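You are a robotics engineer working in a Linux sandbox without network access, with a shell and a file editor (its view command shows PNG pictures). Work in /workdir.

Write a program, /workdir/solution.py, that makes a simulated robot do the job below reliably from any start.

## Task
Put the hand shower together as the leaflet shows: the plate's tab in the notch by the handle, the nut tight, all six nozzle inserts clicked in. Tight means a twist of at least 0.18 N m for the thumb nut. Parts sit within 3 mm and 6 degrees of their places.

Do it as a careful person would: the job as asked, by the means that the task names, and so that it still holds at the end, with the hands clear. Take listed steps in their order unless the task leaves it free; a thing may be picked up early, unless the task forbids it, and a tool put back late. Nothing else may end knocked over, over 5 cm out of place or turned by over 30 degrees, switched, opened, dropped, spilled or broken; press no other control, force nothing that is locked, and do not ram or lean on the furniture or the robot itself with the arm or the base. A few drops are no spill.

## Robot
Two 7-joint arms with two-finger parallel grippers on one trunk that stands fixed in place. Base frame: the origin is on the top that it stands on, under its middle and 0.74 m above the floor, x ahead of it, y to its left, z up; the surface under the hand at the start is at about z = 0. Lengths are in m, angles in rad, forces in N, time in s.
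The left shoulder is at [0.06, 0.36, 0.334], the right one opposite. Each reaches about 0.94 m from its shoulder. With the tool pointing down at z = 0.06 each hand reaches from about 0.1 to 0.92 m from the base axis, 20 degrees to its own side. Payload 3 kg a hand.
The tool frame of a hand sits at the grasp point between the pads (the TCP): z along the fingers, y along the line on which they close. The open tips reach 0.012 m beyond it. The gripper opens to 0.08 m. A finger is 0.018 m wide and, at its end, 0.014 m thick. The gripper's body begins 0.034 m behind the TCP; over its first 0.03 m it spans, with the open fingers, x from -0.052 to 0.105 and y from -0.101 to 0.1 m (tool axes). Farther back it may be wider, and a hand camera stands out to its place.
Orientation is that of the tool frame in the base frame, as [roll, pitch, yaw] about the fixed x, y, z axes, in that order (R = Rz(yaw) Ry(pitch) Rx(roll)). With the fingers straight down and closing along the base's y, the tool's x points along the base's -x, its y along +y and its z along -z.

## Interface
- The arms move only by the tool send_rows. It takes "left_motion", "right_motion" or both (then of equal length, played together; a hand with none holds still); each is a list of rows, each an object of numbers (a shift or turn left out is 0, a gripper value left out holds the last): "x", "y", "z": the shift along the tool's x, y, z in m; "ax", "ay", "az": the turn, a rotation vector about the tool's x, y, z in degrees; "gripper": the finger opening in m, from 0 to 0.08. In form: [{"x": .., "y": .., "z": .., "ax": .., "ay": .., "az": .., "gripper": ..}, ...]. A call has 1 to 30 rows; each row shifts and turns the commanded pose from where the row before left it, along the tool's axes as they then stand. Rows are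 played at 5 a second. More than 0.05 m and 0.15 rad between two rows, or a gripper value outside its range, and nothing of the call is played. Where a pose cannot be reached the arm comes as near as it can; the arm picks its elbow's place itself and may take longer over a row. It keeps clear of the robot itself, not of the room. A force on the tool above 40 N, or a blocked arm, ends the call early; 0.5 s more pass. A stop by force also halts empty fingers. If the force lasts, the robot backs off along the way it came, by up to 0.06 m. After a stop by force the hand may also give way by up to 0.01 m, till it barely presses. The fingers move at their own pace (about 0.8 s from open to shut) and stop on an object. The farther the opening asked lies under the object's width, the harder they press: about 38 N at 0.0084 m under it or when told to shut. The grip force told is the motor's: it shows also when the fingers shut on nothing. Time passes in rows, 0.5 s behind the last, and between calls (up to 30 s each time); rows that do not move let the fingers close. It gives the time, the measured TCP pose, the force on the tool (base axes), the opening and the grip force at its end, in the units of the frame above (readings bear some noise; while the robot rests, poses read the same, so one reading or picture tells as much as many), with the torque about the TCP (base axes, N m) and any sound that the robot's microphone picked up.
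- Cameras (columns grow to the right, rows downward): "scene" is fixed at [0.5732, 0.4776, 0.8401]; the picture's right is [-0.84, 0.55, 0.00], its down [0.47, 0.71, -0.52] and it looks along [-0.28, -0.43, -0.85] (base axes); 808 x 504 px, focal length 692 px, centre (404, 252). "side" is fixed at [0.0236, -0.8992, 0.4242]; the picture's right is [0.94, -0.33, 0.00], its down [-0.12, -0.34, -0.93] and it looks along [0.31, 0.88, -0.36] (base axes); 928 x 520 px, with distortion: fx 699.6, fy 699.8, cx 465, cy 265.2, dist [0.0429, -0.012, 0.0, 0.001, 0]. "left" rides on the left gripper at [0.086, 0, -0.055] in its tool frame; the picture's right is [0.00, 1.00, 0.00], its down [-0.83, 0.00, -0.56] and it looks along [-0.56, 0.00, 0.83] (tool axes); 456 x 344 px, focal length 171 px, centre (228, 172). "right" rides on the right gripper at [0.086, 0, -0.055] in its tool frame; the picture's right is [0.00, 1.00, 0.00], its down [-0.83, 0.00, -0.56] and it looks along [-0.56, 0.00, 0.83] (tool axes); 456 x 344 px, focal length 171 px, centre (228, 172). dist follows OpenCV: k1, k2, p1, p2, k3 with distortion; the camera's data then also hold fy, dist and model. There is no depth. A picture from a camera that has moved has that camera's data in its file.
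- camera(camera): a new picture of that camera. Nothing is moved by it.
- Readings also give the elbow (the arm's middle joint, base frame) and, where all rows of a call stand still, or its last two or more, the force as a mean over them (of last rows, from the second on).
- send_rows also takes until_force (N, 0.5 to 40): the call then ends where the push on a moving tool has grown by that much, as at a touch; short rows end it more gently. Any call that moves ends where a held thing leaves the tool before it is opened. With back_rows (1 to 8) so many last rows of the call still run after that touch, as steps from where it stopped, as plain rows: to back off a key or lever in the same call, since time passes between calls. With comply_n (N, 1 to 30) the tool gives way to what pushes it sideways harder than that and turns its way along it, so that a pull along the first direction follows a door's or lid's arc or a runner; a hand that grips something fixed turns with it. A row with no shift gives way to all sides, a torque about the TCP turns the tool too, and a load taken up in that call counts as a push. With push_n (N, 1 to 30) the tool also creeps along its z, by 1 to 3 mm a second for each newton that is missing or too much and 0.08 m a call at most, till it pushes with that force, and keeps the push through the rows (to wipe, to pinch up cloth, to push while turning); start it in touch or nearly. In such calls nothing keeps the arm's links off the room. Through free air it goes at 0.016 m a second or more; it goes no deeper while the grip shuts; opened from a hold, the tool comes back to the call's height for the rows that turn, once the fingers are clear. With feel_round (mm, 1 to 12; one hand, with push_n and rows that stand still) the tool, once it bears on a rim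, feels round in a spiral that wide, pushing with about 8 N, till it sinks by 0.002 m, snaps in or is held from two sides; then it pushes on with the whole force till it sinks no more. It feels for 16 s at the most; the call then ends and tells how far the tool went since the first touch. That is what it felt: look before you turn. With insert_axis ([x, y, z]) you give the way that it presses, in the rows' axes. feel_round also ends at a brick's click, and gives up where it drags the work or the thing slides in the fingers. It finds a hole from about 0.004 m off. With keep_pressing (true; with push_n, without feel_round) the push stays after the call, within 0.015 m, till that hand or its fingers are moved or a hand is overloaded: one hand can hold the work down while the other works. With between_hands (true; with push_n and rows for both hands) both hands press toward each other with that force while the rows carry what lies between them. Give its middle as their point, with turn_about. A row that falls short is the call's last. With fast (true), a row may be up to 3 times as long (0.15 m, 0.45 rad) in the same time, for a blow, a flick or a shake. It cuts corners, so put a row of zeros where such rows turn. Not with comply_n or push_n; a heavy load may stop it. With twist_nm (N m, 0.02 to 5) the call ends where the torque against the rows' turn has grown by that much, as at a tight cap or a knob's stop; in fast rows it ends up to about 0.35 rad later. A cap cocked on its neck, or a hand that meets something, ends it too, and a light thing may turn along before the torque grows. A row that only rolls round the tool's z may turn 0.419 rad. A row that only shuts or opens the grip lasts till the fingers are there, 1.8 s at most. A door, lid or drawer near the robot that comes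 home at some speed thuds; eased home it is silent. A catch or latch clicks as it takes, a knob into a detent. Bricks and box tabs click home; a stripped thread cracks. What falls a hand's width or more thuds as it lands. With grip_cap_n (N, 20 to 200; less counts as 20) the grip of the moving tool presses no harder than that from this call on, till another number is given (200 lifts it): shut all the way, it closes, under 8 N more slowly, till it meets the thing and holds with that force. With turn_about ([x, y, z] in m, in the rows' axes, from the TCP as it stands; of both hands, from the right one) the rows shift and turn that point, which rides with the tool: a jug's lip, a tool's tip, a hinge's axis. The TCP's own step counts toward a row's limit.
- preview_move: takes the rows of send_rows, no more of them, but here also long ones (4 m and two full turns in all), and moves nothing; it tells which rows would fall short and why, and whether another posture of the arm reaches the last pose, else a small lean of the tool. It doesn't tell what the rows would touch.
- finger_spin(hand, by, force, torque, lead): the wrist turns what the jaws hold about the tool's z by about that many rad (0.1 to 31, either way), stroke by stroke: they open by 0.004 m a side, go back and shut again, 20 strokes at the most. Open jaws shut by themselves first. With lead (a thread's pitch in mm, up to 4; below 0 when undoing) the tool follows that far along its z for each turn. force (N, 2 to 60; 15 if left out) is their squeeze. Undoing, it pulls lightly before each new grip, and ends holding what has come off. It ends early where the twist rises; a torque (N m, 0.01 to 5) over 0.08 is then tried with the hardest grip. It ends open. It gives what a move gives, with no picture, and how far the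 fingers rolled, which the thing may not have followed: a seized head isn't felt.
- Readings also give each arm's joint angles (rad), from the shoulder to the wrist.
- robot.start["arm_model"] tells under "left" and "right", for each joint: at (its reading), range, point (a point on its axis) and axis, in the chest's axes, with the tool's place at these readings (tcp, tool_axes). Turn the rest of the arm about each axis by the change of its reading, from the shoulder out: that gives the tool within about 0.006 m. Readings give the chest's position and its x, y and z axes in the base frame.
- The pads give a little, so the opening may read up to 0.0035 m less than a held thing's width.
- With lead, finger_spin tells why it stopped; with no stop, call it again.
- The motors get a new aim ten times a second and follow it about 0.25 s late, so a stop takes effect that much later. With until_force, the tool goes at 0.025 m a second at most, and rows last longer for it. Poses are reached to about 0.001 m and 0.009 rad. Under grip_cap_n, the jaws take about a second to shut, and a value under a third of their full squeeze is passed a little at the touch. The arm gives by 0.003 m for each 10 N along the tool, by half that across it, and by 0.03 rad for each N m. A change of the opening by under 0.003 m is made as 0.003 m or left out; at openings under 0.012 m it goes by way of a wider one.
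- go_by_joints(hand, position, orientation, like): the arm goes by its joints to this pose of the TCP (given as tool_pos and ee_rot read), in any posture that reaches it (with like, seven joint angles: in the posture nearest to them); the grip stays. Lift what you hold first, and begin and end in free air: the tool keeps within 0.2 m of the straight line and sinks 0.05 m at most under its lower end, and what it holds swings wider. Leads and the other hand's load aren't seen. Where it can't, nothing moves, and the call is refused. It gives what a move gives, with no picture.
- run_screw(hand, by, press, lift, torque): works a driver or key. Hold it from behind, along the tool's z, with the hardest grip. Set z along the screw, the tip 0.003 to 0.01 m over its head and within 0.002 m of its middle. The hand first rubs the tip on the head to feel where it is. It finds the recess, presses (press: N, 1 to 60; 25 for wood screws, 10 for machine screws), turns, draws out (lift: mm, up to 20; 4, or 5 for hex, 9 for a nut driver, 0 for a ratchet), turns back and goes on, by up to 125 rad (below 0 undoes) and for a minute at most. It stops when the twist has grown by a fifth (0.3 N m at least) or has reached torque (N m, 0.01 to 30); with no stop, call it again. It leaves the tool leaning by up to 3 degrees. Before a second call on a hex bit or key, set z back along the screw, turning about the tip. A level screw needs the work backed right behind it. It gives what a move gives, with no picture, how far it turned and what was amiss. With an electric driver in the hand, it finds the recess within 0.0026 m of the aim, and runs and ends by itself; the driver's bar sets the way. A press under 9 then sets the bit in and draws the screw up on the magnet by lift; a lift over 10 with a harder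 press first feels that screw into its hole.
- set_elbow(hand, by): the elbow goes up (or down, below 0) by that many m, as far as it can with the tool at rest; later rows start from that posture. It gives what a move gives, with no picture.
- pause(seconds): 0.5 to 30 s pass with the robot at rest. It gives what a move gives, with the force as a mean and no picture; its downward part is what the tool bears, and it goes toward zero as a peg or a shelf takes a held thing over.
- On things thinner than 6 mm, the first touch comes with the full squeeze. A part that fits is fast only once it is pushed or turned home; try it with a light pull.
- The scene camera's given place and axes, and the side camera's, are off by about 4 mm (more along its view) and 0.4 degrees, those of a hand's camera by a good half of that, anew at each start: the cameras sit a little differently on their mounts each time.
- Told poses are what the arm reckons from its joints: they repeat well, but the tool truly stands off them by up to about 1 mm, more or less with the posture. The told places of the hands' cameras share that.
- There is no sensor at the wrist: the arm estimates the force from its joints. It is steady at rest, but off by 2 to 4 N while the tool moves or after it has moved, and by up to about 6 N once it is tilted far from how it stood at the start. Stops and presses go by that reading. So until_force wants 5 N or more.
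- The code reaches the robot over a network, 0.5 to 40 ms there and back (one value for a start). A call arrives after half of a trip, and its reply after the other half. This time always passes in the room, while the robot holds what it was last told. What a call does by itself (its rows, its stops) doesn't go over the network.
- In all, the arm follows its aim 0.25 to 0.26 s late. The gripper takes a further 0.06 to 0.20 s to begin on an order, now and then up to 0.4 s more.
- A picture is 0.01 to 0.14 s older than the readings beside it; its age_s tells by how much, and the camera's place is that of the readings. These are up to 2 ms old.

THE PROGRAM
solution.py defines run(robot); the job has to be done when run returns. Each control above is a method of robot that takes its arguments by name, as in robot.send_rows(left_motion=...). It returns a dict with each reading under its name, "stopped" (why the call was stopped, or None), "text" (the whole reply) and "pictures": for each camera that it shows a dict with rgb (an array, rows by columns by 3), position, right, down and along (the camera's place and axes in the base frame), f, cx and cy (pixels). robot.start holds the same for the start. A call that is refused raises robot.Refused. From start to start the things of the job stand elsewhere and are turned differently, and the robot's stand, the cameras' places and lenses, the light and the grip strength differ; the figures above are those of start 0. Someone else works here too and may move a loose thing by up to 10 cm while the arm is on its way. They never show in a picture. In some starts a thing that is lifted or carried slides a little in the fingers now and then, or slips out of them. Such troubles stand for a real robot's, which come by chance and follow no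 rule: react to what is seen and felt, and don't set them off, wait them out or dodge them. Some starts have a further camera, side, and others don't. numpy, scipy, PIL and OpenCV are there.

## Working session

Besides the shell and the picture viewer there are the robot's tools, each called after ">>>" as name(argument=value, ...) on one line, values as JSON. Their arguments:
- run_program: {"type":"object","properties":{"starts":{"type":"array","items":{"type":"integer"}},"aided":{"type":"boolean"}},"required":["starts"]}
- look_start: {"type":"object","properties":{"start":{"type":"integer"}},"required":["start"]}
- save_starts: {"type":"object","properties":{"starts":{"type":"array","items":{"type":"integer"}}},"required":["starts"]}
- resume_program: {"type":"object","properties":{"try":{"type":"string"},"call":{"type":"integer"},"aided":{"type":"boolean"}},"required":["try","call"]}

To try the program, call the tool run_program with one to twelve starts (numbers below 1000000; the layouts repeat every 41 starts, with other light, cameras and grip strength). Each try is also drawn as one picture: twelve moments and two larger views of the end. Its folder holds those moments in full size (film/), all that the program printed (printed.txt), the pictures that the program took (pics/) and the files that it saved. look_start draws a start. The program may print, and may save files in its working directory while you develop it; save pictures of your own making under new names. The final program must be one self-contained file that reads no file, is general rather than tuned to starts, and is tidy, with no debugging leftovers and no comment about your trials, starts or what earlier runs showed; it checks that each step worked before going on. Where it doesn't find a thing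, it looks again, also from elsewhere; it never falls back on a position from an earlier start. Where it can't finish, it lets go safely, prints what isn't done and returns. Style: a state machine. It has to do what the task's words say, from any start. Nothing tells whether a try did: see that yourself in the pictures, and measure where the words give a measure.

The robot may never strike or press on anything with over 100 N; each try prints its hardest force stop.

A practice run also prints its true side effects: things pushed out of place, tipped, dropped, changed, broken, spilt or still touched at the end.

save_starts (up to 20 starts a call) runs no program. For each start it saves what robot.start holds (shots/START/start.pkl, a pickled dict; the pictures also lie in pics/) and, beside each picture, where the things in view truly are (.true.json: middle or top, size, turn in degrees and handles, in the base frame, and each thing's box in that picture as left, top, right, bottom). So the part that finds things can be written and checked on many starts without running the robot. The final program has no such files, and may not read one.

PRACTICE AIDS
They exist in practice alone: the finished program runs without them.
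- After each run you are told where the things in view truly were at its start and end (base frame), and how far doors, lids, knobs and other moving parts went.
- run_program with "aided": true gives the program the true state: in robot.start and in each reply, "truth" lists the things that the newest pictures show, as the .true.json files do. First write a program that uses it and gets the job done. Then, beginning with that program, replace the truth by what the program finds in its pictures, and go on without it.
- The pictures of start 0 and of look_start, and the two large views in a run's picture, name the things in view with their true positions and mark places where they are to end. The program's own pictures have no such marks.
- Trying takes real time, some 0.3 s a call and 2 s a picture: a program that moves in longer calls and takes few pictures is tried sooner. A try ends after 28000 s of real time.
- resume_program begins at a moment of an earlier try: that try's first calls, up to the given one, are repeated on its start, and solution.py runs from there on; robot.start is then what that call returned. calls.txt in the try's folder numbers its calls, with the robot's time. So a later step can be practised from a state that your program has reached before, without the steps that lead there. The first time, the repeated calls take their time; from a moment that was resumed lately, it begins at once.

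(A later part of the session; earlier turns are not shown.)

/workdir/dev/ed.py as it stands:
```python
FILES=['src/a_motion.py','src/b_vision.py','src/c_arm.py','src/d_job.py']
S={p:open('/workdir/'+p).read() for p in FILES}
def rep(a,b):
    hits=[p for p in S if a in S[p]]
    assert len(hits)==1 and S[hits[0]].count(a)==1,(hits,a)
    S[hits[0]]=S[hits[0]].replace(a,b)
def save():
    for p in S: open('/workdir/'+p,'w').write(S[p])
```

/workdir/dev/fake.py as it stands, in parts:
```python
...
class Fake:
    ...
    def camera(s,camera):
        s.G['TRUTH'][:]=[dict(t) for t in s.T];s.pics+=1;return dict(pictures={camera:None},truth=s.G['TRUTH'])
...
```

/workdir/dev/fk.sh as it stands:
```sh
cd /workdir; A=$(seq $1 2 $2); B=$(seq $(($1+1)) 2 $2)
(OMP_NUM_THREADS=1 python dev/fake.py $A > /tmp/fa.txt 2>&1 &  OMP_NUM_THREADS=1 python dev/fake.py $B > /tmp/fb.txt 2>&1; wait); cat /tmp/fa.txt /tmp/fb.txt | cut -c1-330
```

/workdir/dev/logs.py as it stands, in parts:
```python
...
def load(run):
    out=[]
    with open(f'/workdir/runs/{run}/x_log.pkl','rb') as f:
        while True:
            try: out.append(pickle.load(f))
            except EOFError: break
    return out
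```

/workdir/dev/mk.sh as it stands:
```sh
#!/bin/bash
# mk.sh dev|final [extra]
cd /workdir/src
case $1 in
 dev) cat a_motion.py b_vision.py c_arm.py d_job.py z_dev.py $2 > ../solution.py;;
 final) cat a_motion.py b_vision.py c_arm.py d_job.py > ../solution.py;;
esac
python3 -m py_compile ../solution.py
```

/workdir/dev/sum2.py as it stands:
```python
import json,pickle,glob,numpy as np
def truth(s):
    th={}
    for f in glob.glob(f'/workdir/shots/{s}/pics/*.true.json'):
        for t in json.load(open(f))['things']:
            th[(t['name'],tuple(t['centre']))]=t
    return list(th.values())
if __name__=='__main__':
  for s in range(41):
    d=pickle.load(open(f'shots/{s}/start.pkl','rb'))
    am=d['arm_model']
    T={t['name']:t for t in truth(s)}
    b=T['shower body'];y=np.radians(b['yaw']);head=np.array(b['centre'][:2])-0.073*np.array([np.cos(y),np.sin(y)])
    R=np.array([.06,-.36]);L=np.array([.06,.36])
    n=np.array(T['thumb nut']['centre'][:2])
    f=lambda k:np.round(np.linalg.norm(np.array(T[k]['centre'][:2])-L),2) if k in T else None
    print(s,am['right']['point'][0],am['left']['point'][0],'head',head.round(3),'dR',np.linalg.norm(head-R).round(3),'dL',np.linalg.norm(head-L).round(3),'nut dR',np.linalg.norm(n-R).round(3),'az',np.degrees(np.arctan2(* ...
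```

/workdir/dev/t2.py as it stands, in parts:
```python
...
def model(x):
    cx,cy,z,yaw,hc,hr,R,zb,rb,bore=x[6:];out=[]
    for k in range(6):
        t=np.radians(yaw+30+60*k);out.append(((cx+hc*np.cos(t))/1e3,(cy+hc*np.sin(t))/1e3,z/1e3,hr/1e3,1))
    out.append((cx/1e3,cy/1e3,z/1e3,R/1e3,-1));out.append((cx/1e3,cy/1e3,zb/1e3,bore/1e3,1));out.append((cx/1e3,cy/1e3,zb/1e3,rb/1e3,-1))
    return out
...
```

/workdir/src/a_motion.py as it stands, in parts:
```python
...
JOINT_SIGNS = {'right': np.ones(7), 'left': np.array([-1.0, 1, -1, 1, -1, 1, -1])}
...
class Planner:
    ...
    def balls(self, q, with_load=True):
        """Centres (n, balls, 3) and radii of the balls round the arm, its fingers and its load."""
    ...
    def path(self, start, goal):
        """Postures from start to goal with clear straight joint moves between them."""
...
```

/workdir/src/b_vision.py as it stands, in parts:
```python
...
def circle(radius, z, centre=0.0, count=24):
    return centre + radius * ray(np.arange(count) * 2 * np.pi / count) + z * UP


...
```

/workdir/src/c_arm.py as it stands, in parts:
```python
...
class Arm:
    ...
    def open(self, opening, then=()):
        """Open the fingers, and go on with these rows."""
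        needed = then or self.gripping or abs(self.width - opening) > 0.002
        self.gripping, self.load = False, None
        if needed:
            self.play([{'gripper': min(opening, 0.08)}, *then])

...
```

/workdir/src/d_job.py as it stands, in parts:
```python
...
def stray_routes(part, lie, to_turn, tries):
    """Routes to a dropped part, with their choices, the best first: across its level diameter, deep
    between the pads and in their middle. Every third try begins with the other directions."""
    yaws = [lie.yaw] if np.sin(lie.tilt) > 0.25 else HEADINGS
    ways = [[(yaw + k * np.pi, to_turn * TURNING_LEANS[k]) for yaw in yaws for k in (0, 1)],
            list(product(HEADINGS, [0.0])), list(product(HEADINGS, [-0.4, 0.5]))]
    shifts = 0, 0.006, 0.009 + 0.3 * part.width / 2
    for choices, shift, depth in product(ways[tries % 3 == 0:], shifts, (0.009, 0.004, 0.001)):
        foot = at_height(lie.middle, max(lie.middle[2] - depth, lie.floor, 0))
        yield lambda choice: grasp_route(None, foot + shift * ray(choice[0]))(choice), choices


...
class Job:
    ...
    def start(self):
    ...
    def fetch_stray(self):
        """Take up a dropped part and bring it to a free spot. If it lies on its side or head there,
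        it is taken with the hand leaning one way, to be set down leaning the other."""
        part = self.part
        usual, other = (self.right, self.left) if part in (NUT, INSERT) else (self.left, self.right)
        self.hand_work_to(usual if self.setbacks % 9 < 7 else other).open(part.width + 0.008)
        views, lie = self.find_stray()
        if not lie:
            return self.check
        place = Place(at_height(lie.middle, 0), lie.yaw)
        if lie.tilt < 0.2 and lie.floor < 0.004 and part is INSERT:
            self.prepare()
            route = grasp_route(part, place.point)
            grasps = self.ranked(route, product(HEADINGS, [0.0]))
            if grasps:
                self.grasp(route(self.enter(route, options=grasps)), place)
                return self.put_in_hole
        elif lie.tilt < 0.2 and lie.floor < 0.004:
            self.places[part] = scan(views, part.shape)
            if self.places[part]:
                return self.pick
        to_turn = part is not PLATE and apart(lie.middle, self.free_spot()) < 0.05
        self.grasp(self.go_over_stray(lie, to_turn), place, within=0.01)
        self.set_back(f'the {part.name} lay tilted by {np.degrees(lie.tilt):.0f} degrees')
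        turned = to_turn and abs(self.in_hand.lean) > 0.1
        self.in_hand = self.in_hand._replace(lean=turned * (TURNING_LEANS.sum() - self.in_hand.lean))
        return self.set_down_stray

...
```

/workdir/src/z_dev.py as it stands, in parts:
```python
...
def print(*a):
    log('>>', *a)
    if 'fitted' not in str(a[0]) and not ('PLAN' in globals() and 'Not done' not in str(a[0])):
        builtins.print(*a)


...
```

```bash
cd /workdir; cat src/a_motion.py
```

```text
"""Put the hand shower together with two arms and their hand cameras.

The left hand stacks the flow disc, rotor, face plate and spray ring on the body's stud and slides
the body to where both arms reach it. The right hand hands the thumb nut over and holds the handle
while the left screws the nut down, then clicks the six inserts in. Lengths are in m, angles in rad.
"""
import re
from collections import namedtuple
from contextlib import suppress
from dataclasses import dataclass, replace
from itertools import product

import cv2
import numpy as np
from scipy.ndimage import gaussian_filter, map_coordinates
from scipy.optimize import least_squares
from scipy.spatial.transform import Rotation

UP = np.array([0.0, 0.0, 1.0])


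class Setback(Exception):
    """A step did not work; the state machine decides what to try next."""


class OutOfReach(Setback):
    """No clear posture of the arm does the move."""


# ------------------------------------------------------------------------------------ geometry

def turn(axis, angle):
    """Rotation matrices about the x (0), y (1) or z (2) axis, for one angle or an array of them."""
    angle = np.asarray(angle, float)
    i, j = (axis + 1) % 3, (axis + 2) % 3
    matrix = np.zeros(angle.shape + (3, 3))
    matrix[..., axis, axis] = 1
    matrix[..., i, i] = matrix[..., j, j] = np.cos(angle)
    matrix[..., j, i], matrix[..., i, j] = np.sin(angle), -np.sin(angle)
    return matrix


def ray(angle):
    """Level unit vectors at these angles from the x axis."""
    angle = np.asarray(angle, float)
    return np.stack([np.cos(angle), np.sin(angle), np.zeros_like(angle)], -1)


def bearing(vector):
    return np.arctan2(vector[1], vector[0])


def wrap(angle):
    return (angle + np.pi) % (2 * np.pi) - np.pi


def at_height(point, z):
    return np.array([point[0], point[1], z])


def apart(a, b):
    """Level distance between two points."""
    return np.hypot(a[0] - b[0], a[1] - b[1])


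def pointing_down(heading, lean=0.0):
    """Tool axes with the camera on the side of heading; a positive lean lifts the camera."""
    return turn(2, heading) @ np.diag([1.0, -1.0, -1.0]) @ turn(1, lean)


def heading_and_lean(axes):
    return bearing(axes[:, 0]), np.arcsin(axes[2, 0])


def raised(pose, height):
    return pose[0] + height * UP, pose[1]


def backed(pose, distance):
    return pose[0] - distance * pose[1][:, 2], pose[1]


def between(a, b, share):
    """The pose that lies this share of the way from pose a to pose b."""
    swing = Rotation.from_matrix(a[1].T @ b[1]).as_rotvec()
    return a[0] + share * (b[0] - a[0]), a[1] @ Rotation.from_rotvec(share * swing).as_matrix()


def gap(a, b):
    """Distance and angle between two poses."""
    return np.linalg.norm(b[0] - a[0]), Rotation.from_matrix(a[1].T @ b[1]).magnitude()


class Box(namedtuple('Box', 'centre half axes', defaults=[np.eye(3)])):
    def distance(self, points):
        out = np.abs((points - self.centre) @ self.axes) - self.half
        return np.linalg.norm(np.maximum(out, 0), axis=-1) + np.minimum(out.max(-1), 0)


class Post(namedtuple('Post', 'centre radius foot top bore', defaults=[-1])):
    """An upright cylinder, hollow if it has a bore."""

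    def distance(self, points):
        out = np.hypot(points[..., 0] - self.centre[0], points[..., 1] - self.centre[1])
        side = np.maximum(out - self.radius, self.bore - out)
        ends = np.maximum(self.foot - points[..., 2], points[..., 2] - self.top)
        return np.hypot(np.maximum(side, 0), np.maximum(ends, 0)) + np.minimum(np.maximum(side, ends), 0)


# The walls and the shelf over the table, taken as nearer than they are; the mast with its foot and clamp.
FIXTURES = [
    Box((1.12, 0, 0), (0.5, 2, 2)), Box((0, 1.07, 0), (2, 0.5, 2)), Box((0, -1.4, 0), (2, 0.5, 2)),
    Box((0.89, 0, 1.14), (0.5, 2, 0.5)),
    Post((0, 0), 0.052, 0, 0.055), Post((0, 0), 0.035, 0, 0.13),
    Box((0, 0, 0.097), (0.083, 0.023, 0.011)),
    Box((-0.08, 0, 0.37), (0.02, 0.02, 0.28), turn(1, -0.32)),
]


# ---------------------------------------------------------------------------------- kinematics

JOINT_AXES = (2, 1, 2, 1, 2, 1, 2)
LINKS = np.array([[0, 0, 0], [0, 0, 0], [0.0825, 0, 0.316], [-0.0825, 0, 0.384], [0, 0, 0],
                  [-0.088, 0, 0], [0, 0, 0.207]])
JOINT_SIGNS = {'right': np.ones(7), 'left': np.array([-1.0, 1, -1, 1, -1, 1, -1])}
# Balls that cover an arm: link, place from the link's far end, radius.
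BALLS = (
    [(1, (0, y, 0), 0.062) for y in (-0.07, 0.07)] + [(1, (0, 0, z), 0.062) for z in (0.1, 0.19)]
    + [(2, (-0.06, 0, -0.05), 0.06)] + [(2, (0, y, 0), 0.06) for y in (-0.05, 0.05)]
    + [(3, (0, 0, z), 0.058) for z in (-0.29, -0.21)]
    + [(4, (0, y, z), r) for y in (-0.055, 0.055) for z, r in ((-0.11, 0.045), (0, 0.055))]
    + [(5, (0, 0, z), 0.049) for z in (-0.01, 0.04)]
    + [(6, (0, 0, -0.125), 0.046), (6, (-0.056, 0, -0.122), 0.03)]
    + [(6, (0, y, -0.066), 0.032) for y in (-0.07, -0.035, 0, 0.035, 0.07)]
    + [(6, (0, y, -0.095), 0.032) for y in (-0.07, 0.07)]
    + [(6, (0.05, 0, -0.08), 0.016), (6, (0.088, 0, -0.058), 0.019)])


def chain(shoulder, q):
    """Far ends and axes of the seven links, for postures q of shape (n, 7)."""
    end, axes, links = shoulder, np.eye(3), []
    for joint, (axis, link) in enumerate(zip(JOINT_AXES, LINKS)):
        axes = axes @ turn(axis, q[:, joint])
        end = end + axes @ link
        links.append((end, axes))
    return links


def postures(shoulder, limits, point, axes):
    """The postures that put the tool at this pose, found along a sweep of the last joint."""
    q7 = np.tile(np.arange(*limits[6], 0.02), 4)
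    wrist_branch = np.repeat([1, 1, -1, -1], len(q7) // 4)
    shoulder_branch = np.repeat([1, -1, 1, -1], len(q7) // 4)
    link6 = axes @ turn(2, -q7)
    span = point - axes @ LINKS[6] - link6 @ LINKS[5] - shoulder
    upper, fore = np.linalg.norm(LINKS[2:4], axis=1)
    with np.errstate(invalid='ignore'):
        q4 = np.arccos(((span ** 2).sum(1) - upper ** 2 - fore ** 2) / (2 * upper * fore))
        q4 += np.arcsin(LINKS[2, 0] / upper) - np.arcsin(LINKS[3, 0] / fore)
        span4 = turn(1, -q4) @ LINKS[2] + LINKS[3]
        span6 = np.einsum('nji,nj->ni', link6, span)
        q6 = np.arctan2(-span6[:, 0], span6[:, 2])
        q6 += wrist_branch * np.arccos(span4[:, 2] / np.hypot(span6[:, 0], span6[:, 2]))
        q6 = wrap(q6 - 1.5) + 1.5
        span5 = np.einsum('nij,nj->ni', turn(1, q6), span6) * np.sign(span4[:, :1])
        q5 = -np.arctan2(span5[:, 1], span5[:, 0])
        link3 = link6 @ turn(1, -q6) @ turn(2, -q5) @ turn(1, -q4)
        q2 = shoulder_branch * np.arccos(np.clip(link3[:, 2, 2], -1, 1))
        link3 = link3 * shoulder_branch[:, None, None]
        q = np.stack([np.arctan2(link3[:, 1, 2], link3[:, 0, 2]), q2,
                      np.arctan2(link3[:, 2, 1], -link3[:, 2, 0]), q4, q5, q6, q7], 1)
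    return q[((q > limits[:, 0]) & (q < limits[:, 1])).all(1)]


def follow(shoulder, q, points, axes):
    """Postures near q that put the tool at the given poses, and by how much they miss them."""
    for _ in range(4):
        links = chain(shoulder, q)
        tool, tool_axes = links[-1]
        error = np.hstack([points - tool, 0.5 * np.cross(tool_axes, axes, axis=1).sum(2)])
        jacobian = np.empty((len(q), 6, 7))
        for joint, axis in enumerate(JOINT_AXES):
            direction = links[joint][1][:, :, axis]
            jacobian[:, :3, joint] = np.cross(direction, tool - links[max(joint - 1, 0)][0])
            jacobian[:, 3:, joint] = direction
        pull = np.linalg.solve(jacobian @ jacobian.transpose(0, 2, 1) + 1e-4 * np.eye(6), error[..., None])
        q = q + (jacobian.transpose(0, 2, 1) @ pull)[..., 0]
    return q, np.linalg.norm(error, axis=1)


class Planner:
    """Chooses postures for one arm, and joint paths between them that keep clear of the room."""

    TRAVEL_FLOOR = 0.06     # between places the arm stays above all that lies on the table
    TRAVEL_GAP = 0.02
    OWN_GAP = 0.034         # the robot keeps its wrist this far from its shoulder

    def __init__(self, hand, model):
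        self.shoulder = np.array(model['point'][1]) + 0.334 * UP
        self.limits = np.sort(np.array(model['range']) * JOINT_SIGNS[hand][:, None], axis=1)
        self.limits[1, 0] = -1.15           # leaning farther back, the arm folds onto itself
        self.limits[6] += (0.2, -0.2)       # at the last joint's stop the elbow would swing out
        self.base = [Post(self.shoulder, 0.09, 0, 0.06), Post(self.shoulder, 0.114, 0.055, 0.1),
                     Post(self.shoulder, 0.058, 0, 0.38)]
        self.obstacles = []
        self.other_arm = np.empty((0, 3)), np.empty(0)
        self.opening = 0.08
        self.load_radius = 0.0
        self.random = np.random.default_rng(0)

    def tool_pose(self, q):
        point, axes = chain(self.shoulder, q[None])[-1]
        return point[0], axes[0]

    def balls(self, q, with_load=True):
        """Centres (n, balls, 3) and radii of the balls round the arm, its fingers and its load."""
        half = self.opening / 2
        balls = BALLS + [(6, (0, side * (half + out), z), radius) for side in (-1, 1)
                         for out, z, radius in ((0, 0.005, 0.005), (0.007, 0, 0.01), (0.016, -0.022, 0.012))]
        if with_load and self.load_radius > 0.02:
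            balls += [(6, (self.load_radius - 0.01) * ray(a), 0.01) for a in np.arange(8) * np.pi / 4]
        links = chain(self.shoulder, q)
        centres = np.stack([links[k][0] + links[k][1] @ np.array(place) for k, place, _ in balls], 1)
        return centres, np.array([radius for _, _, radius in balls])

    def clearance(self, q, with_load=True):
        """For each posture, the least gap to an obstacle and the height of its lowest point."""
        centres, radii = self.balls(q, with_load)
        gaps = np.min([obstacle.distance(centres) for obstacle in self.obstacles], axis=0)
        outer = [k for k, ball in enumerate(BALLS) if ball[0] >= 4][0]
        own = [post.distance(centres[:, outer:]) for post in self.base]
        own += [np.linalg.norm(centres[:, outer:] - centres[:, [k]], axis=2) - radii[k] - self.OWN_GAP
                for k in range(3)]
        gaps[:, outer:] = np.min([gaps[:, outer:], *own], axis=0)
        for centre, radius in zip(*self.other_arm):
            gaps = np.minimum(gaps, np.linalg.norm(centres - centre, axis=2) - radius - 0.018)
        return (gaps - radii).min(1), (centres[..., 2] - radii).min(1)

    def slack(self, q):
        """How far each joint is from its nearer stop."""
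        return np.minimum(q - self.limits[:, 0], self.limits[:, 1] - q)

    def strain(self, q):
        return (0.04 / np.maximum(self.slack(q), 0.005)).sum(1) + 0.3 * q[:, 2] ** 2

    def rank(self, routes, q_now):
        """{route number: (cost, first posture)} for the routes that the arm can follow.

        A route is a list of tool poses, joined by straight moves; all have equally many.
        """
        numbers, entries = [], []
        for number, route in enumerate(routes):
            q = postures(self.shoulder, self.limits, *route[0])
            q = q[(np.abs(q[:, 0]) < 2.4) & (np.abs(q[:, 2]) < 2.0)]
            for family in (q[np.abs(q[:, 4]) < 1.5], q[np.abs(q[:, 4]) >= 1.5]):
                cost = self.strain(family) + 0.3 * np.abs(family - q_now).max(1, initial=0)
                best = family[np.argsort(cost)[[k * k for k in range(16) if k * k < len(cost)]]]
                numbers += [number] * len(best)
                entries += list(best)
        if not entries:
            return {}
        numbers, entries = np.array(numbers), np.array(entries)
        q, strain = entries, self.strain(entries)
        room, height = self.clearance(q)
        good = height > self.TRAVEL_FLOOR
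        for leg in range(1, len(routes[0])):
            for share in (1 / 3, 2 / 3, 1):
                poses = [between(route[leg - 1], route[leg], share) for route in routes]
                q, miss = follow(self.shoulder, q, *(np.array(part)[numbers] for part in zip(*poses)))
                gaps, height = self.clearance(q, with_load=False)
                good &= (miss < 0.002) & (height > 0.001) & (self.slack(q).min(1) > 0.04)
                room, strain = np.minimum(room, gaps), np.maximum(strain, self.strain(q))
        good &= room > 0.001
        cost = strain + 0.3 * np.abs(entries - q_now).max(1) + 2 * np.maximum(1 - room / 0.035, 0) ** 2
        ranked = {}
        for k in np.argsort(cost):
            if good[k]:
                ranked.setdefault(numbers[k], (cost[k], entries[k]))
        return ranked

    def path(self, start, goal):
        """Postures from start to goal with clear straight joint moves between them."""
        ends = np.array([start, goal])
        end_room, end_height = self.clearance(ends)
        most_rise = max(-0.5, *(self.tool_pose(end)[1][2, 2] + 0.2 for end in ends))    # of the fingers' direction

        def clear(a, b):
            q = np.linspace(a, b, 2 + int(np.abs(b - a).max() / 0.04))
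            away = 0.03 * np.abs(q[:, None] - ends).max(2) - 0.004
            room, height = self.clearance(q)
            return ((room > np.minimum((end_room + away).min(1), self.TRAVEL_GAP))
                    & (height > np.minimum((end_height + away).min(1), self.TRAVEL_FLOOR))
                    & (chain(self.shoulder, q)[-1][1][:, 2, 2] < most_rise)).all()

        if clear(start, goal):
            return [start, goal]
        trees = [[[start]], [[goal]]]
        for attempt in range(1500):
            grown, other = trees[attempt % 2], trees[1 - attempt % 2]
            aim = start + self.random.uniform(-0.2, 1.2) * (goal - start) + self.random.normal(0, 0.45, 7)
            aim = np.clip(aim, self.limits[:, 0] + 0.06, self.limits[:, 1] - 0.06)
            branch = min(grown, key=lambda b: np.abs(b[-1] - aim).sum())
            tip = branch[-1] + (aim - branch[-1]) * min(1, 0.5 / np.abs(aim - branch[-1]).max())
            if clear(branch[-1], tip):
                grown.append(branch + [tip])
                nearest = min(other, key=lambda b: np.abs(b[-1] - tip).sum())
                if clear(tip, nearest[-1]):
                    way = branch + [tip] + nearest[::-1]
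                    return self.shorten(way[::-1] if attempt % 2 else way, clear)
        raise OutOfReach('no clear path')

    def shorten(self, way, clear):
        """Leave out the corners of a path, or pull them in, as far as it stays clear."""
        for share in (1, 0.5, 1, 0.5, 0.25, 1, 0.25):
            k = 1
            while k < len(way) - 1:
                corner = way[k] + share * ((way[k - 1] + way[k + 1]) / 2 - way[k])
                if clear(way[k - 1], corner) and clear(corner, way[k + 1]):
                    way[k:k + 1] = [] if share == 1 else [corner]
                    k -= share == 1
                k += 1
        return way
```

```bash
cd /workdir; cat > solution.py <<'EOF'
import numpy as np
from PIL import Image
def run(robot):
    for k in ('right_joint angles', 'right_tool_pos', 'right_ee_rot', 'right_elbow', 'text'):
        print(k, robot.start.get(k))
    for cam in ('scene', 'side', 'left'):
        try:
            robot.camera(camera=cam)
        except robot.Refused as e:
            print(e)
EOF
sed -n 322,333p runs/056_start146/x_dev.txt | cut -c1-200
```

```text
      look 130 ['looks_at', 'looks_round'] t=971.6
      look 131 ['looks_at', 'looks_round'] t=976.0
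      look 132 ['looks_at', 'looks_round'] t=984.4
      look 133 ['looks_at', 'looks_round'] t=986.4
   LIE 130+4 slate reach 0.03 score 0.85 at [ 381 -130   10] tilt 87 yaw 96 | true off [ 0 -4  0] tilt 90 from head 261
   LIE grasp heading 96 lean -25 off [-1.  0. -7.] radial -73
      note right send_rows {'until_force': 10} 1000.3 [ 0.3819 -0.1281  0.0172] [-2.2, 1.3, 0.8] w 0.0273 []
>> the nozzle insert lay tilted by 87 degrees
== set_down_stray nozzle insert t=1004.5 cpu=79 turns=5.69
>> STOP 1 ['play', 'feel', 'lay_down', 'set_down_stray', 'g'] right 1012.4 [ 0.3794 -0.1336  0.0188] [1.7, -0.8, 1.2]
      note right send_rows {'until_force': 6} 1012.4 [ 0.3794 -0.1336  0.0188] [1.7, -0.8, 1.2] w 0.0174 ['the right forearm leant on something, up to 58 N', 'hardest press of base, trunk or arm so fa
      note right send_rows {} 1013.3 [ 0.3794 -0.1337  0.0188] [1.3, -0.4, 1.0] w 0.0276 ['the right forearm leant on something, up to 7 N', 'hardest press of base, trunk or arm so far: 57 N']
```

>>> resume_program(try="056_start146", call=752, aided=true)

```text
start 146: the program ran to its end; ended at 1028 s after 3 calls; force stops 0; side effects: none; picture: runs/057_start146/film.png
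truly, at the start (base frame, m): shower body middle [0.258, -0.279, 0.028], turned -102.0 degrees; flow disc middle [0.405, -0.136, 0.005], turned -112.0 degrees; rotor middle [0.226, 0.035, 0.006], turned -96.0 degrees; face plate middle [0.396, 0.045, 0.01], turned -83.0 degrees; spray ring middle [0.181, 0.103, 0.004], turned -54.0 degrees; nozzle insert middle [0.399, -0.375, 0.015], turned -90.0 degrees; nozzle insert middle [0.399, -0.43, 0.015], turned -90.0 degrees; nozzle insert middle [0.399, -0.485, 0.015], turned -90.0 degrees; nozzle insert middle [0.451, -0.375, 0.015], turned -90.0 degrees; nozzle insert middle [0.451, -0.43, 0.015], turned -90.0 degrees; nozzle insert middle [0.451, -0.485, 0.015], turned -90.0 degrees; thumb nut middle [0.281, -0.516, 0.006], turned -111.0 degrees; leaflet middle [0.613, -0.199, 0.133], turned -94.0 degrees
truly, at the end (base frame, m): shower body middle [0.299, 0.038, 0.028], turned -98.0 degrees; face plate middle [0.309, 0.107, 0.04], turned -98.0 degrees; spray ring middle [0.309, 0.11, 0.044], turned 77.0 degrees; nozzle insert middle [0.323, 0.075, 0.041], turned 79.0 degrees; nozzle insert middle [0.345, -0.093, 0.009], turned 82.0 degrees; nozzle insert middle [0.346, 0.106, 0.046], turned 68.0 degrees; nozzle insert middle [0.411, 0.177, 0.009], turned 58.0 degrees; nozzle insert middle [0.451, -0.43, 0.015], turned -90.0 degrees; nozzle insert middle [0.372, 0.246, 0.009], turned 103.0 degrees; thumb nut middle [0.309, 0.11, 0.055], turned 97.0 degrees; leaflet middle [0.613, -0.199, 0.133], turned -94.0 degrees
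right_joint angles [-1.182, 1.433, 0.836, 2.461, -2.571, 0.129, -2.628]
right_tool_pos [0.3794, -0.1335, 0.0179]
right_ee_rot [-3.14, -0.904, 1.304]
right_elbow [0.238, -0.6339, 0.3231]
text t: 1028.1
left_tool_pos: [0.4003, 0.3894, 0.3292]
left_ee_rot: [-3.14, 0.0, -2.882]
left_force: [-1.1, -1.2, -0.1]
left_wrist_torque: [0.2, -0.26, -0.02]
left_width: 0.042
left_finger_force: 0.0
left_joint angles: [0.213, -0.679, -0.278, 2.686, -0.192, 1.121, 0.34]
left_elbow: [-0.0689, 0.4111, 0.63]
right_tool_pos: [0.3794, -0.1335, 0.0179]
right_ee_rot: [-3.14, -0.904, 1.304]
right_force: [0.7, 0.5, 2.5]
right_wrist_torque: [-0.04, 0.05, 0.12]
right_width: 0.0
right_finger_force: 32.1
right_joint angles: [-1.182, 1.433, 0.836, 2.461, -2.571, 0.129, -2.628]
right_elbow: [0.238, -0.6339, 0.3231]
right joints allow a turn about the tool's z of: [5.236, -1.396]
the right forearm leant on something, up to 45 N
chest position: [-0.0001, -0.0, 0.3339]
chest axes: [[1.0, 0.0, 0.0], [0.0, 1.0, -0.0001], [0.0, 0.0001, 1.0]]
hardest press of base, trunk or arm so far: 44 N
stops so far: 1
stopped in row 14 (right hand): the arm was blocked (forearm on something outside); the commanded pose is now the measured one
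```

```bash
cd /workdir; ls runs/057_start146/pics | tail -4; cat > /tmp/c.py <<'EOF'
import sys, pickle, numpy as np
ns = {}
exec(open('src/a_motion.py').read(), ns)
st = pickle.load(open('shots/0/start.pkl','rb'))
P = ns['Planner']('right', st['arm_model']['right'])
q = np.array([-1.182, 1.433, 0.836, 2.461, -2.571, 0.129, -2.628])
P.opening = 0.017
c, r = P.balls(q[None])
np.set_printoptions(precision=3, suppress=True)
B = ns['BALLS']
for k in range(len(r)):
    print(k, B[k][0] if k < len(B) else 6, c[0,k], r[k], 'low', round(c[0,k,2]-r[k],3))
print(P.limits)
EOF
python3 /tmp/c.py
```

```text
813_side.json
813_side.png
814_left.json
814_left.png
0 1 [-0.005 -0.387  0.334] 0.062 low 0.272
1 1 [ 0.125 -0.333  0.334] 0.062 low 0.272
2 1 [ 0.098 -0.452  0.348] 0.062 low 0.286
3 1 [ 0.131 -0.534  0.36 ] 0.062 low 0.298
4 2 [ 0.176 -0.599  0.356] 0.06 low 0.296
5 2 [ 0.209 -0.651  0.286] 0.06 low 0.226
6 2 [ 0.267 -0.616  0.359] 0.06 low 0.299
7 3 [ 0.319 -0.59   0.238] 0.058 low 0.18
8 3 [ 0.332 -0.523  0.196] 0.058 low 0.138
9 4 [ 0.399 -0.436  0.165] 0.045 low 0.12
10 4 [ 0.417 -0.344  0.107] 0.055 low 0.052
11 4 [ 0.298 -0.443  0.122] 0.045 low 0.077
12 4 [ 0.316 -0.351  0.064] 0.055 low 0.009
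13 5 [ 0.335 -0.298  0.152] 0.049 low 0.103
14 5 [ 0.345 -0.26   0.121] 0.049 low 0.072
15 6 [ 0.354 -0.228  0.095] 0.046 low 0.049
16 6 [ 0.345 -0.259  0.049] 0.03 low 0.019
17 6 [ 0.299 -0.165  0.059] 0.032 low 0.027
18 6 [ 0.332 -0.174  0.059] 0.032 low 0.027
19 6 [ 0.366 -0.184  0.059] 0.032 low 0.027
20 6 [ 0.4   -0.193  0.059] 0.032 low 0.027
21 6 [ 0.434 -0.202  0.059] 0.032 low 0.027
22 6 [ 0.293 -0.187  0.077] 0.032 low 0.045
23 6 [ 0.428 -0.224  0.077] 0.032 low 0.045
24 6 [ 0.371 -0.164  0.107] 0.016 low 0.091
25 6 [ 0.382 -0.125  0.123] 0.019 low 0.104
26 6 [ 0.373 -0.127  0.015] 0.005 low 0.01
27 6 [ 0.365 -0.129  0.018] 0.01 low 0.008
28 6 [ 0.352 -0.144  0.032] 0.012 low 0.02
29 6 [ 0.389 -0.132  0.015] 0.005 low 0.01
30 6 [ 0.395 -0.138  0.018] 0.01 low 0.008
31 6 [ 0.399 -0.157  0.032] 0.012 low 0.02
[[-2.862  2.862]
 [-1.15   1.728]
 [-2.862  2.862]
 [ 0.105  3.037]
 [-2.862  2.862]
 [-0.576  3.124]
 [-3.448  1.877]]
```

View /workdir/runs/057_start146/pics/813_side.png

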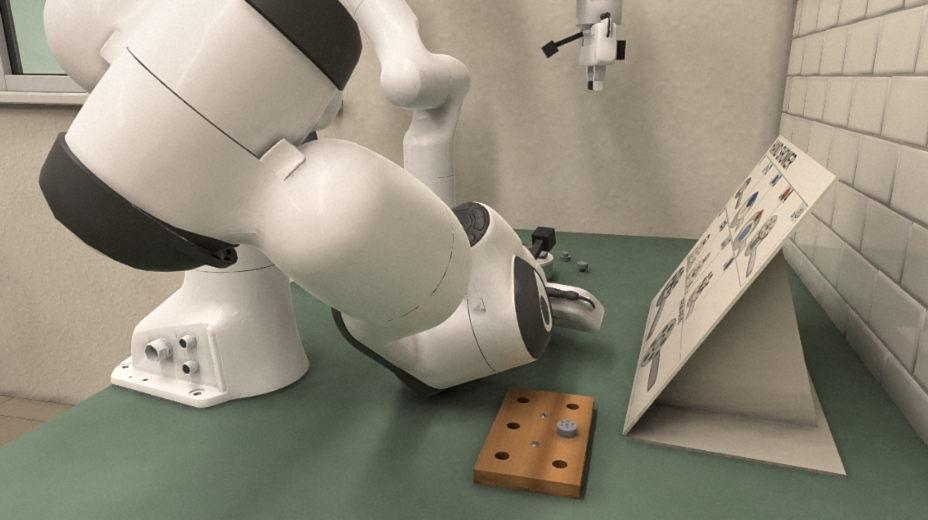

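```bash
cd /workdir; cat runs/057_start146/pics/813_side.json; echo; cat > dev/overlay.py <<'EOF'
import sys, json, pickle, numpy as np, cv2
ns = {}
exec(open('src/a_motion.py').read(), ns)
st = pickle.load(open('shots/0/start.pkl','rb'))
def draw(png, arms, out, links=(3,4,5), scale=1):
    d = json.load(open(png[:-4]+'.json')); im = cv2.imread(png)
    im = cv2.resize(im, None, fx=scale, fy=scale)
    A = np.array([d['right'], d['down'], d['along']])
    for hand, q in arms.items():
        P = ns['Planner'](hand, st['arm_model'][hand])
        c, r = P.balls((np.array(q) * ns['JOINT_SIGNS'][hand])[None])
        for k, b in enumerate(ns['BALLS']):
            if b[0] in links:
                s = A @ (c[0,k] - d['position'])
                if s[2] < 0.1: continue
                u = (np.array([d['cx'], d['cy']]) + d['f'] * s[:2] / s[2]) * scale
                col = (0,0,255) if b[1][1] > 0 else (255,0,0) if b[1][1] < 0 else (0,255,255)
                cv2.circle(im, tuple(int(x) for x in u), int(scale * d['f'] * r[k] / s[2]), col, 1, cv2.LINE_AA)
    cv2.imwrite(out, im)
if __name__ == '__main__':
    arms = {'right': [-1.182, 1.433, 0.836, 2.461, -2.571, 0.129, -2.628], 'left': [0.213, -0.679, -0.278, 2.686, -0.192, 1.121, 0.34]}
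    draw('runs/057_start146/pics/813_side.png', arms, '/tmp/o1.png')
    draw('runs/057_start146/pics/812_scene.png', arms, '/tmp/o2.png')
    a, b = cv2.imread('/tmp/o1.png'), cv2.imread('/tmp/o2.png')
    b = cv2.resize(b, (a.shape[1], int(b.shape[0] * a.shape[1] / b.shape[1])))
    cv2.imwrite('dev/m.png', np.vstack([a, b]))
EOF
python3 dev/overlay.py
```

```text
{"position": [0.501, -1.0025, 0.3418], "right": [0.9671, 0.2544, 0.0], "down": [0.0688, -0.2618, -0.9627], "along": [-0.2449, 0.931, -0.2707], "f": 661.0, "cx": 465.0, "cy": 265.2, "fy": 661.2, "dist": [0.0429, -0.012, 0.0, 0.001, 0], "model": "radial", "age_s": 0.103}
```

View /workdir/dev/m.png

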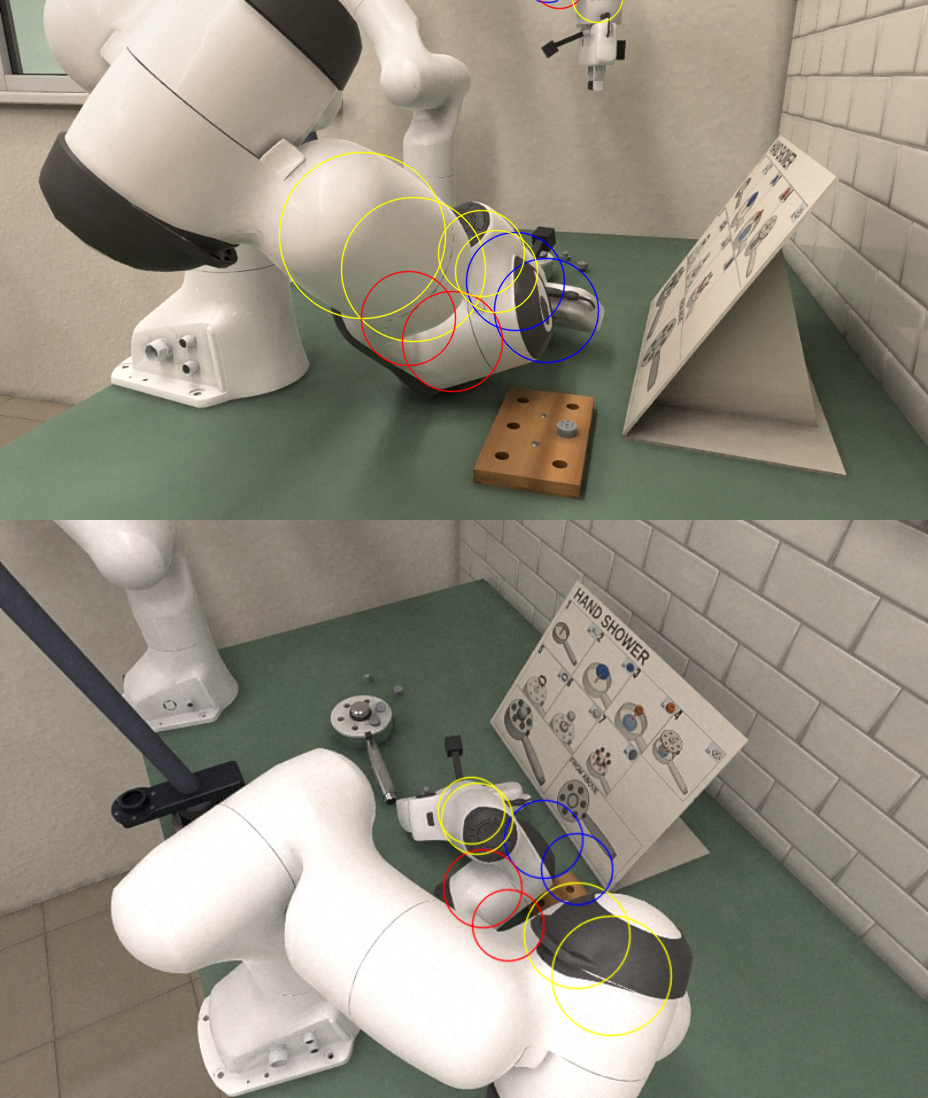

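```bash
cd /workdir; cat > /tmp/c.py <<'EOF'
import sys, glob, json, pickle, numpy as np, cv2
sys.path.insert(0,'dev')
from overlay import *
best=[]
for s in range(41):
    try: d = pickle.load(open(f'shots/{s}/start.pkl','rb'))
    except Exception: continue
    for png in glob.glob(f'shots/{s}/pics/*_s*.png'):
        j = json.load(open(png[:-4]+'.json')); A = np.array([j['right'], j['down'], j['along']])
        P = ns['Planner']('left', st['arm_model']['left'])
        q = np.array(d['left_joint angles'])
        c, r = P.balls((q*ns['JOINT_SIGNS']['left'])[None])
        p = [A @ (c[0,k]-j['position']) for k in (9,10,11,12)]
        u = np.array([np.array([j['cx'], j['cy']]) + j['f']*v[:2]/v[2] for v in p])
        if all(v[2]>0.2 for v in p) and (u>40).all() and (u[:,0]<2*j['cx']-40).all() and (u[:,1]<2*j['cy']-40).all():
            best.append((np.linalg.norm(u[1]-u[3]), png, q, u.mean(0)))
best.sort(key=lambda b:-b[0]); print([(round(b[0]), b[1]) for b in best[:5]])
tiles=[]
for b in best[:2]:
    draw(b[1], {'left': b[2]}, '/tmp/o1.png')
    tiles.append(cv2.resize(cv2.imread('/tmp/o1.png'), (700, 420)))
cv2.imwrite('dev/m.png', np.hstack(tiles))
EOF
python3 /tmp/c.py
```

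```text
[(88, 'shots/30/pics/000_side.png'), (33, 'shots/17/pics/000_side.png'), (30, 'shots/35/pics/000_side.png'), (16, 'shots/22/pics/000_side.png'), (6, 'shots/32/pics/000_side.png')]
```

View /workdir/dev/m.png

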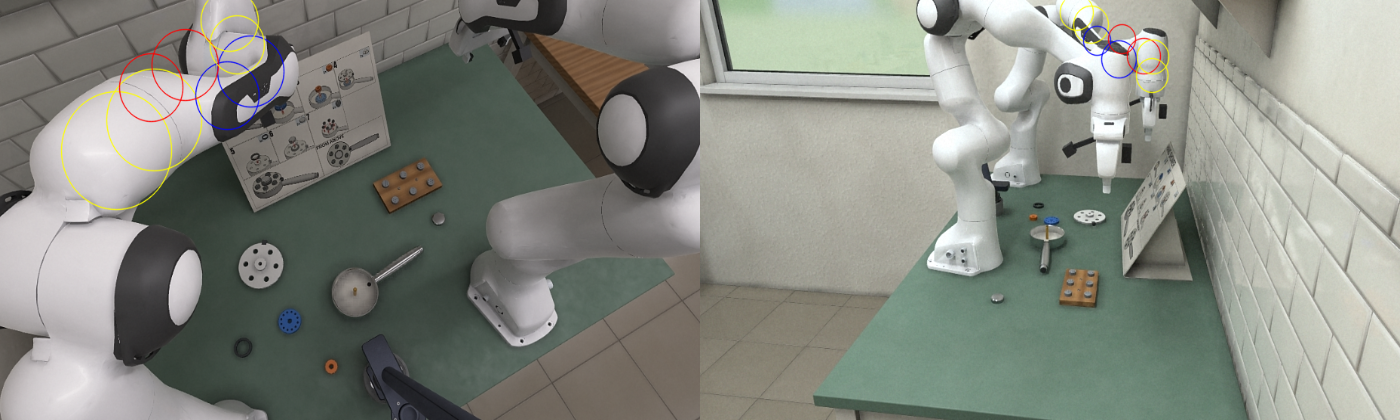

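```bash
cd /workdir; cp -r src src_v056; cat > /tmp/e.py <<'EOF'
import sys; sys.path.insert(0,'dev')
from ed import *
rep("# Balls that cover an arm: link, place from the link's far end, radius.",
    "# Balls that cover the right arm, whose mirror image is the left: link, place from the link's far end, radius.")
rep("    + [(4, (0, y, z), r) for y in (-0.055, 0.055) for z, r in ((-0.11, 0.045), (0, 0.055))]",
    "    + [(4, (0, y, -0.11), 0.045) for y in (-0.055, 0.075)] + [(4, (0, y, 0), 0.055) for y in (-0.055, 0.04, 0.085)]")
rep("""        self.limits = np.sort(np.array(model['range'])""", """        self.mirror = np.array([1, JOINT_SIGNS[hand][0], 1])
        self.limits = np.sort(np.array(model['range'])""")
rep("links[k][1] @ np.array(place) for k, place, _ in balls]", "links[k][1] @ (self.mirror * place) for k, place, _ in balls]")
rep("""        return (gaps - radii).min(1), (centres[..., 2] - radii).min(1)""",
    """        spare = self.LINK_GAP * (radii > 0.04)
        return (gaps - radii).min(1), (centres[..., 2] - radii - spare).min(1)""")
rep("""    TRAVEL_GAP = 0.02
""", """    TRAVEL_GAP = 0.02
    LINK_GAP = 0.02         # the thick links keep this much farther from the table than the hand
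""")
rep("max(lie.middle[2] - depth, lie.floor, 0))", "max(lie.middle[2] - depth, lie.floor + 0.001, 0.001))")
rep("""        if not lie:
            return self.check
""", """        if not lie:     # a missing insert is looked for again once the others are out of the way
            return self.pick if self.places[part] and self.setbacks > 2 else self.check
""")
save()
EOF
python3 /tmp/e.py; diff -r src src_v056; bash dev/mk.sh final; time bash dev/fk.sh 0 40
```

```text
diff -r src/a_motion.py src_v056/a_motion.py
126c126
< # Balls that cover the right arm, whose mirror image is the left: link, place from the link's far end, radius.
---
> # Balls that cover an arm: link, place from the link's far end, radius.
131c131
<     + [(4, (0, y, -0.11), 0.045) for y in (-0.055, 0.075)] + [(4, (0, y, 0), 0.055) for y in (-0.055, 0.04, 0.085)]
---
>     + [(4, (0, y, z), r) for y in (-0.055, 0.055) for z, r in ((-0.11, 0.045), (0, 0.055))]
196d195
<     LINK_GAP = 0.02         # the thick links keep this much farther from the table than the hand
201d199
<         self.mirror = np.array([1, JOINT_SIGNS[hand][0], 1])
225c223
<         centres = np.stack([links[k][0] + links[k][1] @ (self.mirror * place) for k, place, _ in balls], 1)
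---
>         centres = np.stack([links[k][0] + links[k][1] @ np.array(place) for k, place, _ in balls], 1)
239,240c237
<         spare = self.LINK_GAP * (radii > 0.04)
<         return (gaps - radii).min(1), (centres[..., 2] - radii - spare).min(1)
---
>         return (gaps - radii).min(1), (centres[..., 2] - radii).min(1)
diff -r src/d_job.py src_v056/d_job.py
46c46
<         foot = at_height(lie.middle, max(lie.middle[2] - depth, lie.floor + 0.001, 0.001))
---
>         foot = at_height(lie.middle, max(lie.middle[2] - depth, lie.floor, 0))
172,173c172,173
<         if not lie:     # a missing insert is looked for again once the others are out of the way
<             return self.pick if self.places[part] and self.setbacks > 2 else self.check
---
>         if not lie:
>             return self.check
0 2 4 6 8 10 12 14 16 18 20 22 24 26 28 30 32 34 36 38 40 1 3 5 7 9 11 13 15 17 19 21 23 25 27 29 31 33 35 37 39 
real	3m51.686s
user	7m14.133s
sys	0m0.423s
```

```bash
cd /workdir; cat dev/fake.py | head -120; ls dev
```

```text
# kinematic stand-in for the robot, to exercise planning and the state machine offline
import sys,time,io,contextlib,traceback;sys.path.insert(0,'/workdir/dev')
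from sum2 import truth
import pickle,numpy as np
def build():
    G={}
    exec(compile(''.join(open(f'/workdir/src/{f}.py').read() for f in ('a_motion','b_vision','b_stub','c_arm','d_job')),'sol','exec'),G);return G
class Fake:
    class Refused(Exception):pass
    def __init__(s,G,n):
        n0,n=n,n%41;s.G=G;d=pickle.load(open(f'/workdir/shots/{n}/start.pkl','rb'));s.start=d
        s.T=[dict(t) for t in truth(n)]
        if not any(t['name']=='flow disc' for t in s.T): s.T.append(dict(name='flow disc',centre=[.13,-.05,.005],yaw=0,tilt=0,foot_top_z=[0,.009]))
        ins=[t for t in s.T if t['name']=='nozzle insert']
        if len(ins)<6:
            s.T=[t for t in s.T if t not in ins];x=min(t['centre'][0] for t in ins) if ins else .349;y=max(t['centre'][1] for t in ins) if ins else -.3
            s.T+=[dict(name='nozzle insert',centre=[x+.052*i,y-.055*j,.015],yaw=0,tilt=0,foot_top_z=[.006,.023]) for i in(0,1) for j in(0,1,2)]
        if n0>40:
            rng=np.random.default_rng(n0);RAD={'flow disc':.027,'rotor':.014,'face plate':.056,'spray ring':.02,'thumb nut':.017,'shower body':.13,'nozzle insert':.04}
            for t in s.T:
                if t['name'] in('nozzle insert','leaflet') or n0>=1000 and t['name']!='shower body':continue
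                for k in range(50):
                    a=rng.uniform(0,6.3);c=np.array(t['centre'])+rng.uniform(.03 if n0<1000 else .06,.1)*np.array([np.cos(a),np.sin(a),0])
                    lf=[u for u in s.T if u['name']=='leaflet'][0]
                    if all(np.hypot(*(c-u['centre'])[:2])>RAD[t['name']]+RAD[u['name']]+.02 for u in s.T if u is not t and u['name'] in RAD) and c[0]>.08 and c[0]+min(RAD[t['name']],.056)<lf['centre'][0]-.12 and min(np.hypot(c[0]-.06,abs(c[1])-.36)-.11,np.hypot(c[0],c[1])-.06)>min(RAD[t['name']],.07):
                        t['centre']=c;break
        s.P={h:G['Planner'](h,d['arm_model'][h]) for h in('left','right')}
        s.q={h:np.array(d[h+'_joint angles'])*G['JOINT_SIGNS'][h] for h in s.P};s.w={h:.08 for h in s.P};s.held={h:None for h in s.P};s.t=0;s.shut=dict(left=0,right=0);s.hist=[];s.calls=0;s.pics=0
    def reply(s,text='',stopped=None):
        r=dict(t=round(s.t,1),text=text,stopped=stopped);s.calls+=1
        for h in s.P:
            p,R=s.P[h].tool_pose(s.q[h]);r[h+'_tool_pos']=p;r[h+'_ee_rot']=s.G['Rotation'].from_matrix(R).as_euler('xyz');r[h+'_width']=s.w[h];r[h+'_joint angles']=s.q[h]*s.G['JOINT_SIGNS'][h];r[h+'_force']=[0,0,0];r[h+'_finger_force']=30*s.shut[h]
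        return r
    def setq(s,h,q):
        p0,R0=s.P[h].tool_pose(s.q[h]);s.q[h]=q;s.hist.append((h,q));p,R=s.P[h].tool_pose(q);t=s.held[h]
        if t and not(t['name']=='thumb nut' and t.get('on')):
            group=[t]
            if t['name']=='spray ring' and t.get('on'): group=[u for u in s.T if u.get('on') or u['name']=='shower body']
            for u in group:
                c0=np.array(u['centre']);c=p+R@R0.T@(c0-p0) if len(group)==1 else c0+(p-p0)*[1,1,0];u['centre']=c;u['foot_top_z']=[z+c[2]-c0[2] for z in u['foot_top_z']]
                if len(group)==1:D=R@R0.T;u['yaw']+=np.degrees(np.arctan2(D[1,0],D[0,0]))
    def send_rows(s,left_motion=None,right_motion=None,until_force=None,push_n=None,twist_nm=None,**k):
        G=s.G;h='left' if left_motion else 'right';p,R=s.P[h].tool_pose(s.q[h]);s.t+=1
        for r in [] if until_force==22 else left_motion or right_motion:
            s.t+=.2;p=p+R@[r.get(a,0) for a in'xyz'];R=R@G['Rotation'].from_rotvec([r.get(a,0) for a in('ax','ay','az')],degrees=True).as_matrix()
            q,m=G['follow'](s.P[h].shoulder,s.q[h][None],p[None],R[None]);s.setq(h,np.clip(q[0],*s.P[h].limits.T))
            if 'gripper' in r:
                s.t+=1;s.shut[h]=r['gripper']==0
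                if r['gripper']>0:
                    s.w[h]=r['gripper']
                    if s.held[h] and s.held[h]['centre'][2]>.012 and s.held[h]['foot_top_z'][0]>.008:s.held[h]['on']=True
                    s.held[h]=None
                else:
                    c=[t for t in s.T if np.hypot(*(np.array(t['centre'])-p)[:2])<.012 and abs(t['centre'][2]-p[2])<.02 and not(t.get('on') and t['name'] not in('spray ring','thumb nut'))];c.sort(key=lambda t:-t['centre'][2])
                    if c:s.held[h]=c[0];s.w[h]={p.name:p.width for p in(G[k] for k in('DISC','ROTOR','PLATE','RING','NUT','INSERT'))}[c[0]['name']]
                    else:s.w[h]=.026 if h=='right' else 0
        return s.reply('heard: snap' if until_force==22 else '','twist' if twist_nm==.3 else None)
    def go_by_joints(s,hand,position,orientation,like):
        G=s.G;q,m=G['follow'](s.P[hand].shoulder,(np.array(like)*G['JOINT_SIGNS'][hand])[None],np.array([position]),G['Rotation'].from_euler('xyz',orientation).as_matrix()[None])
        s.t+=1+np.abs(q[0]-s.q[hand]).max()/.75;s.setq(hand,q[0]);return s.reply()
    def preview_move(s,**k):return dict(text='every row is in reach')
    def finger_spin(s,hand,**k):
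        s.held[hand]['on']=True;s.held[hand]=None;s.t+=170;s.w[hand]=.042;r=s.reply('',"the twist rose");r['fingers rolled']=30;return r
    def camera(s,camera):
        s.G['TRUTH'][:]=[dict(t) for t in s.T];s.pics+=1;return dict(pictures={camera:None},truth=s.G['TRUTH'])
if __name__=='__main__':
    G=build()
    for n in map(int,sys.argv[1:]):
        r=Fake(G,n);out=io.StringIO();t=time.time()
        with contextlib.redirect_stdout(out):
            try:G['run'](r)
            except Exception:traceback.print_exc(file=out)
        L=[l for l in out.getvalue().split('\n') if l and 'fitted' not in l and 'snap' not in l]
        if L==['The hand shower is put together.']: print(n,end=' ',flush=True);continue
        print('\n',n,f'cpu {time.time()-t:.0f} sim {r.t:.0f}',len(L),[l[:70] for l in dict.fromkeys(L)][-4:],[(t['name'][-5:],np.round(t['centre'][:2],2).tolist()) for t in r.T if not t.get('on') and t['name'][-3:] not in('ert','let')][:3] if 'put together' not in L[-1] else '',flush=True)
b1.py
cal_left1.npy
e1.py
e2.py
e3.py
e4.py
e5.py
ed.py
edge.py
ends.py
exp.sh
f1.py
f2.py
f3.py
f4.py
fake.py
fk.sh
g1.py
g2.py
geo.py
h1.py
h2.py
h3.py
h4.py
h5.py
h6.py
h7.py
h8.py
h9.py
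k1.py
k10.py
k11.py
k12.py
k13.py
k14.py
k15.py
k16.py
k17.py
k2.py
k3.py
k4.py
k5.py
k6.py
k7.py
k8.py
k9.py
kin0.py
lib0.py
logs.py
m.png
m2.png
mk.sh
mont.py
overlay.py
p1.py
pa.sh
paths.py
pl.sh
pv.py
resume.py
sc0.png
sc1.png
sc1.py
sc2.png
sc3.png
sheet.py
show.sh
sum.py
sum2.py
t1.py
t10.py
t11.py
t12.py
t2.py
t3.py
t4.py
t5.py
t6.py
t7.py
t8.py
t9.py
top.py
v0.py
v1.py
v2.py
v3.py
v4.py
v5.py
v6.py
v7.py
v8.py
vis.py
```

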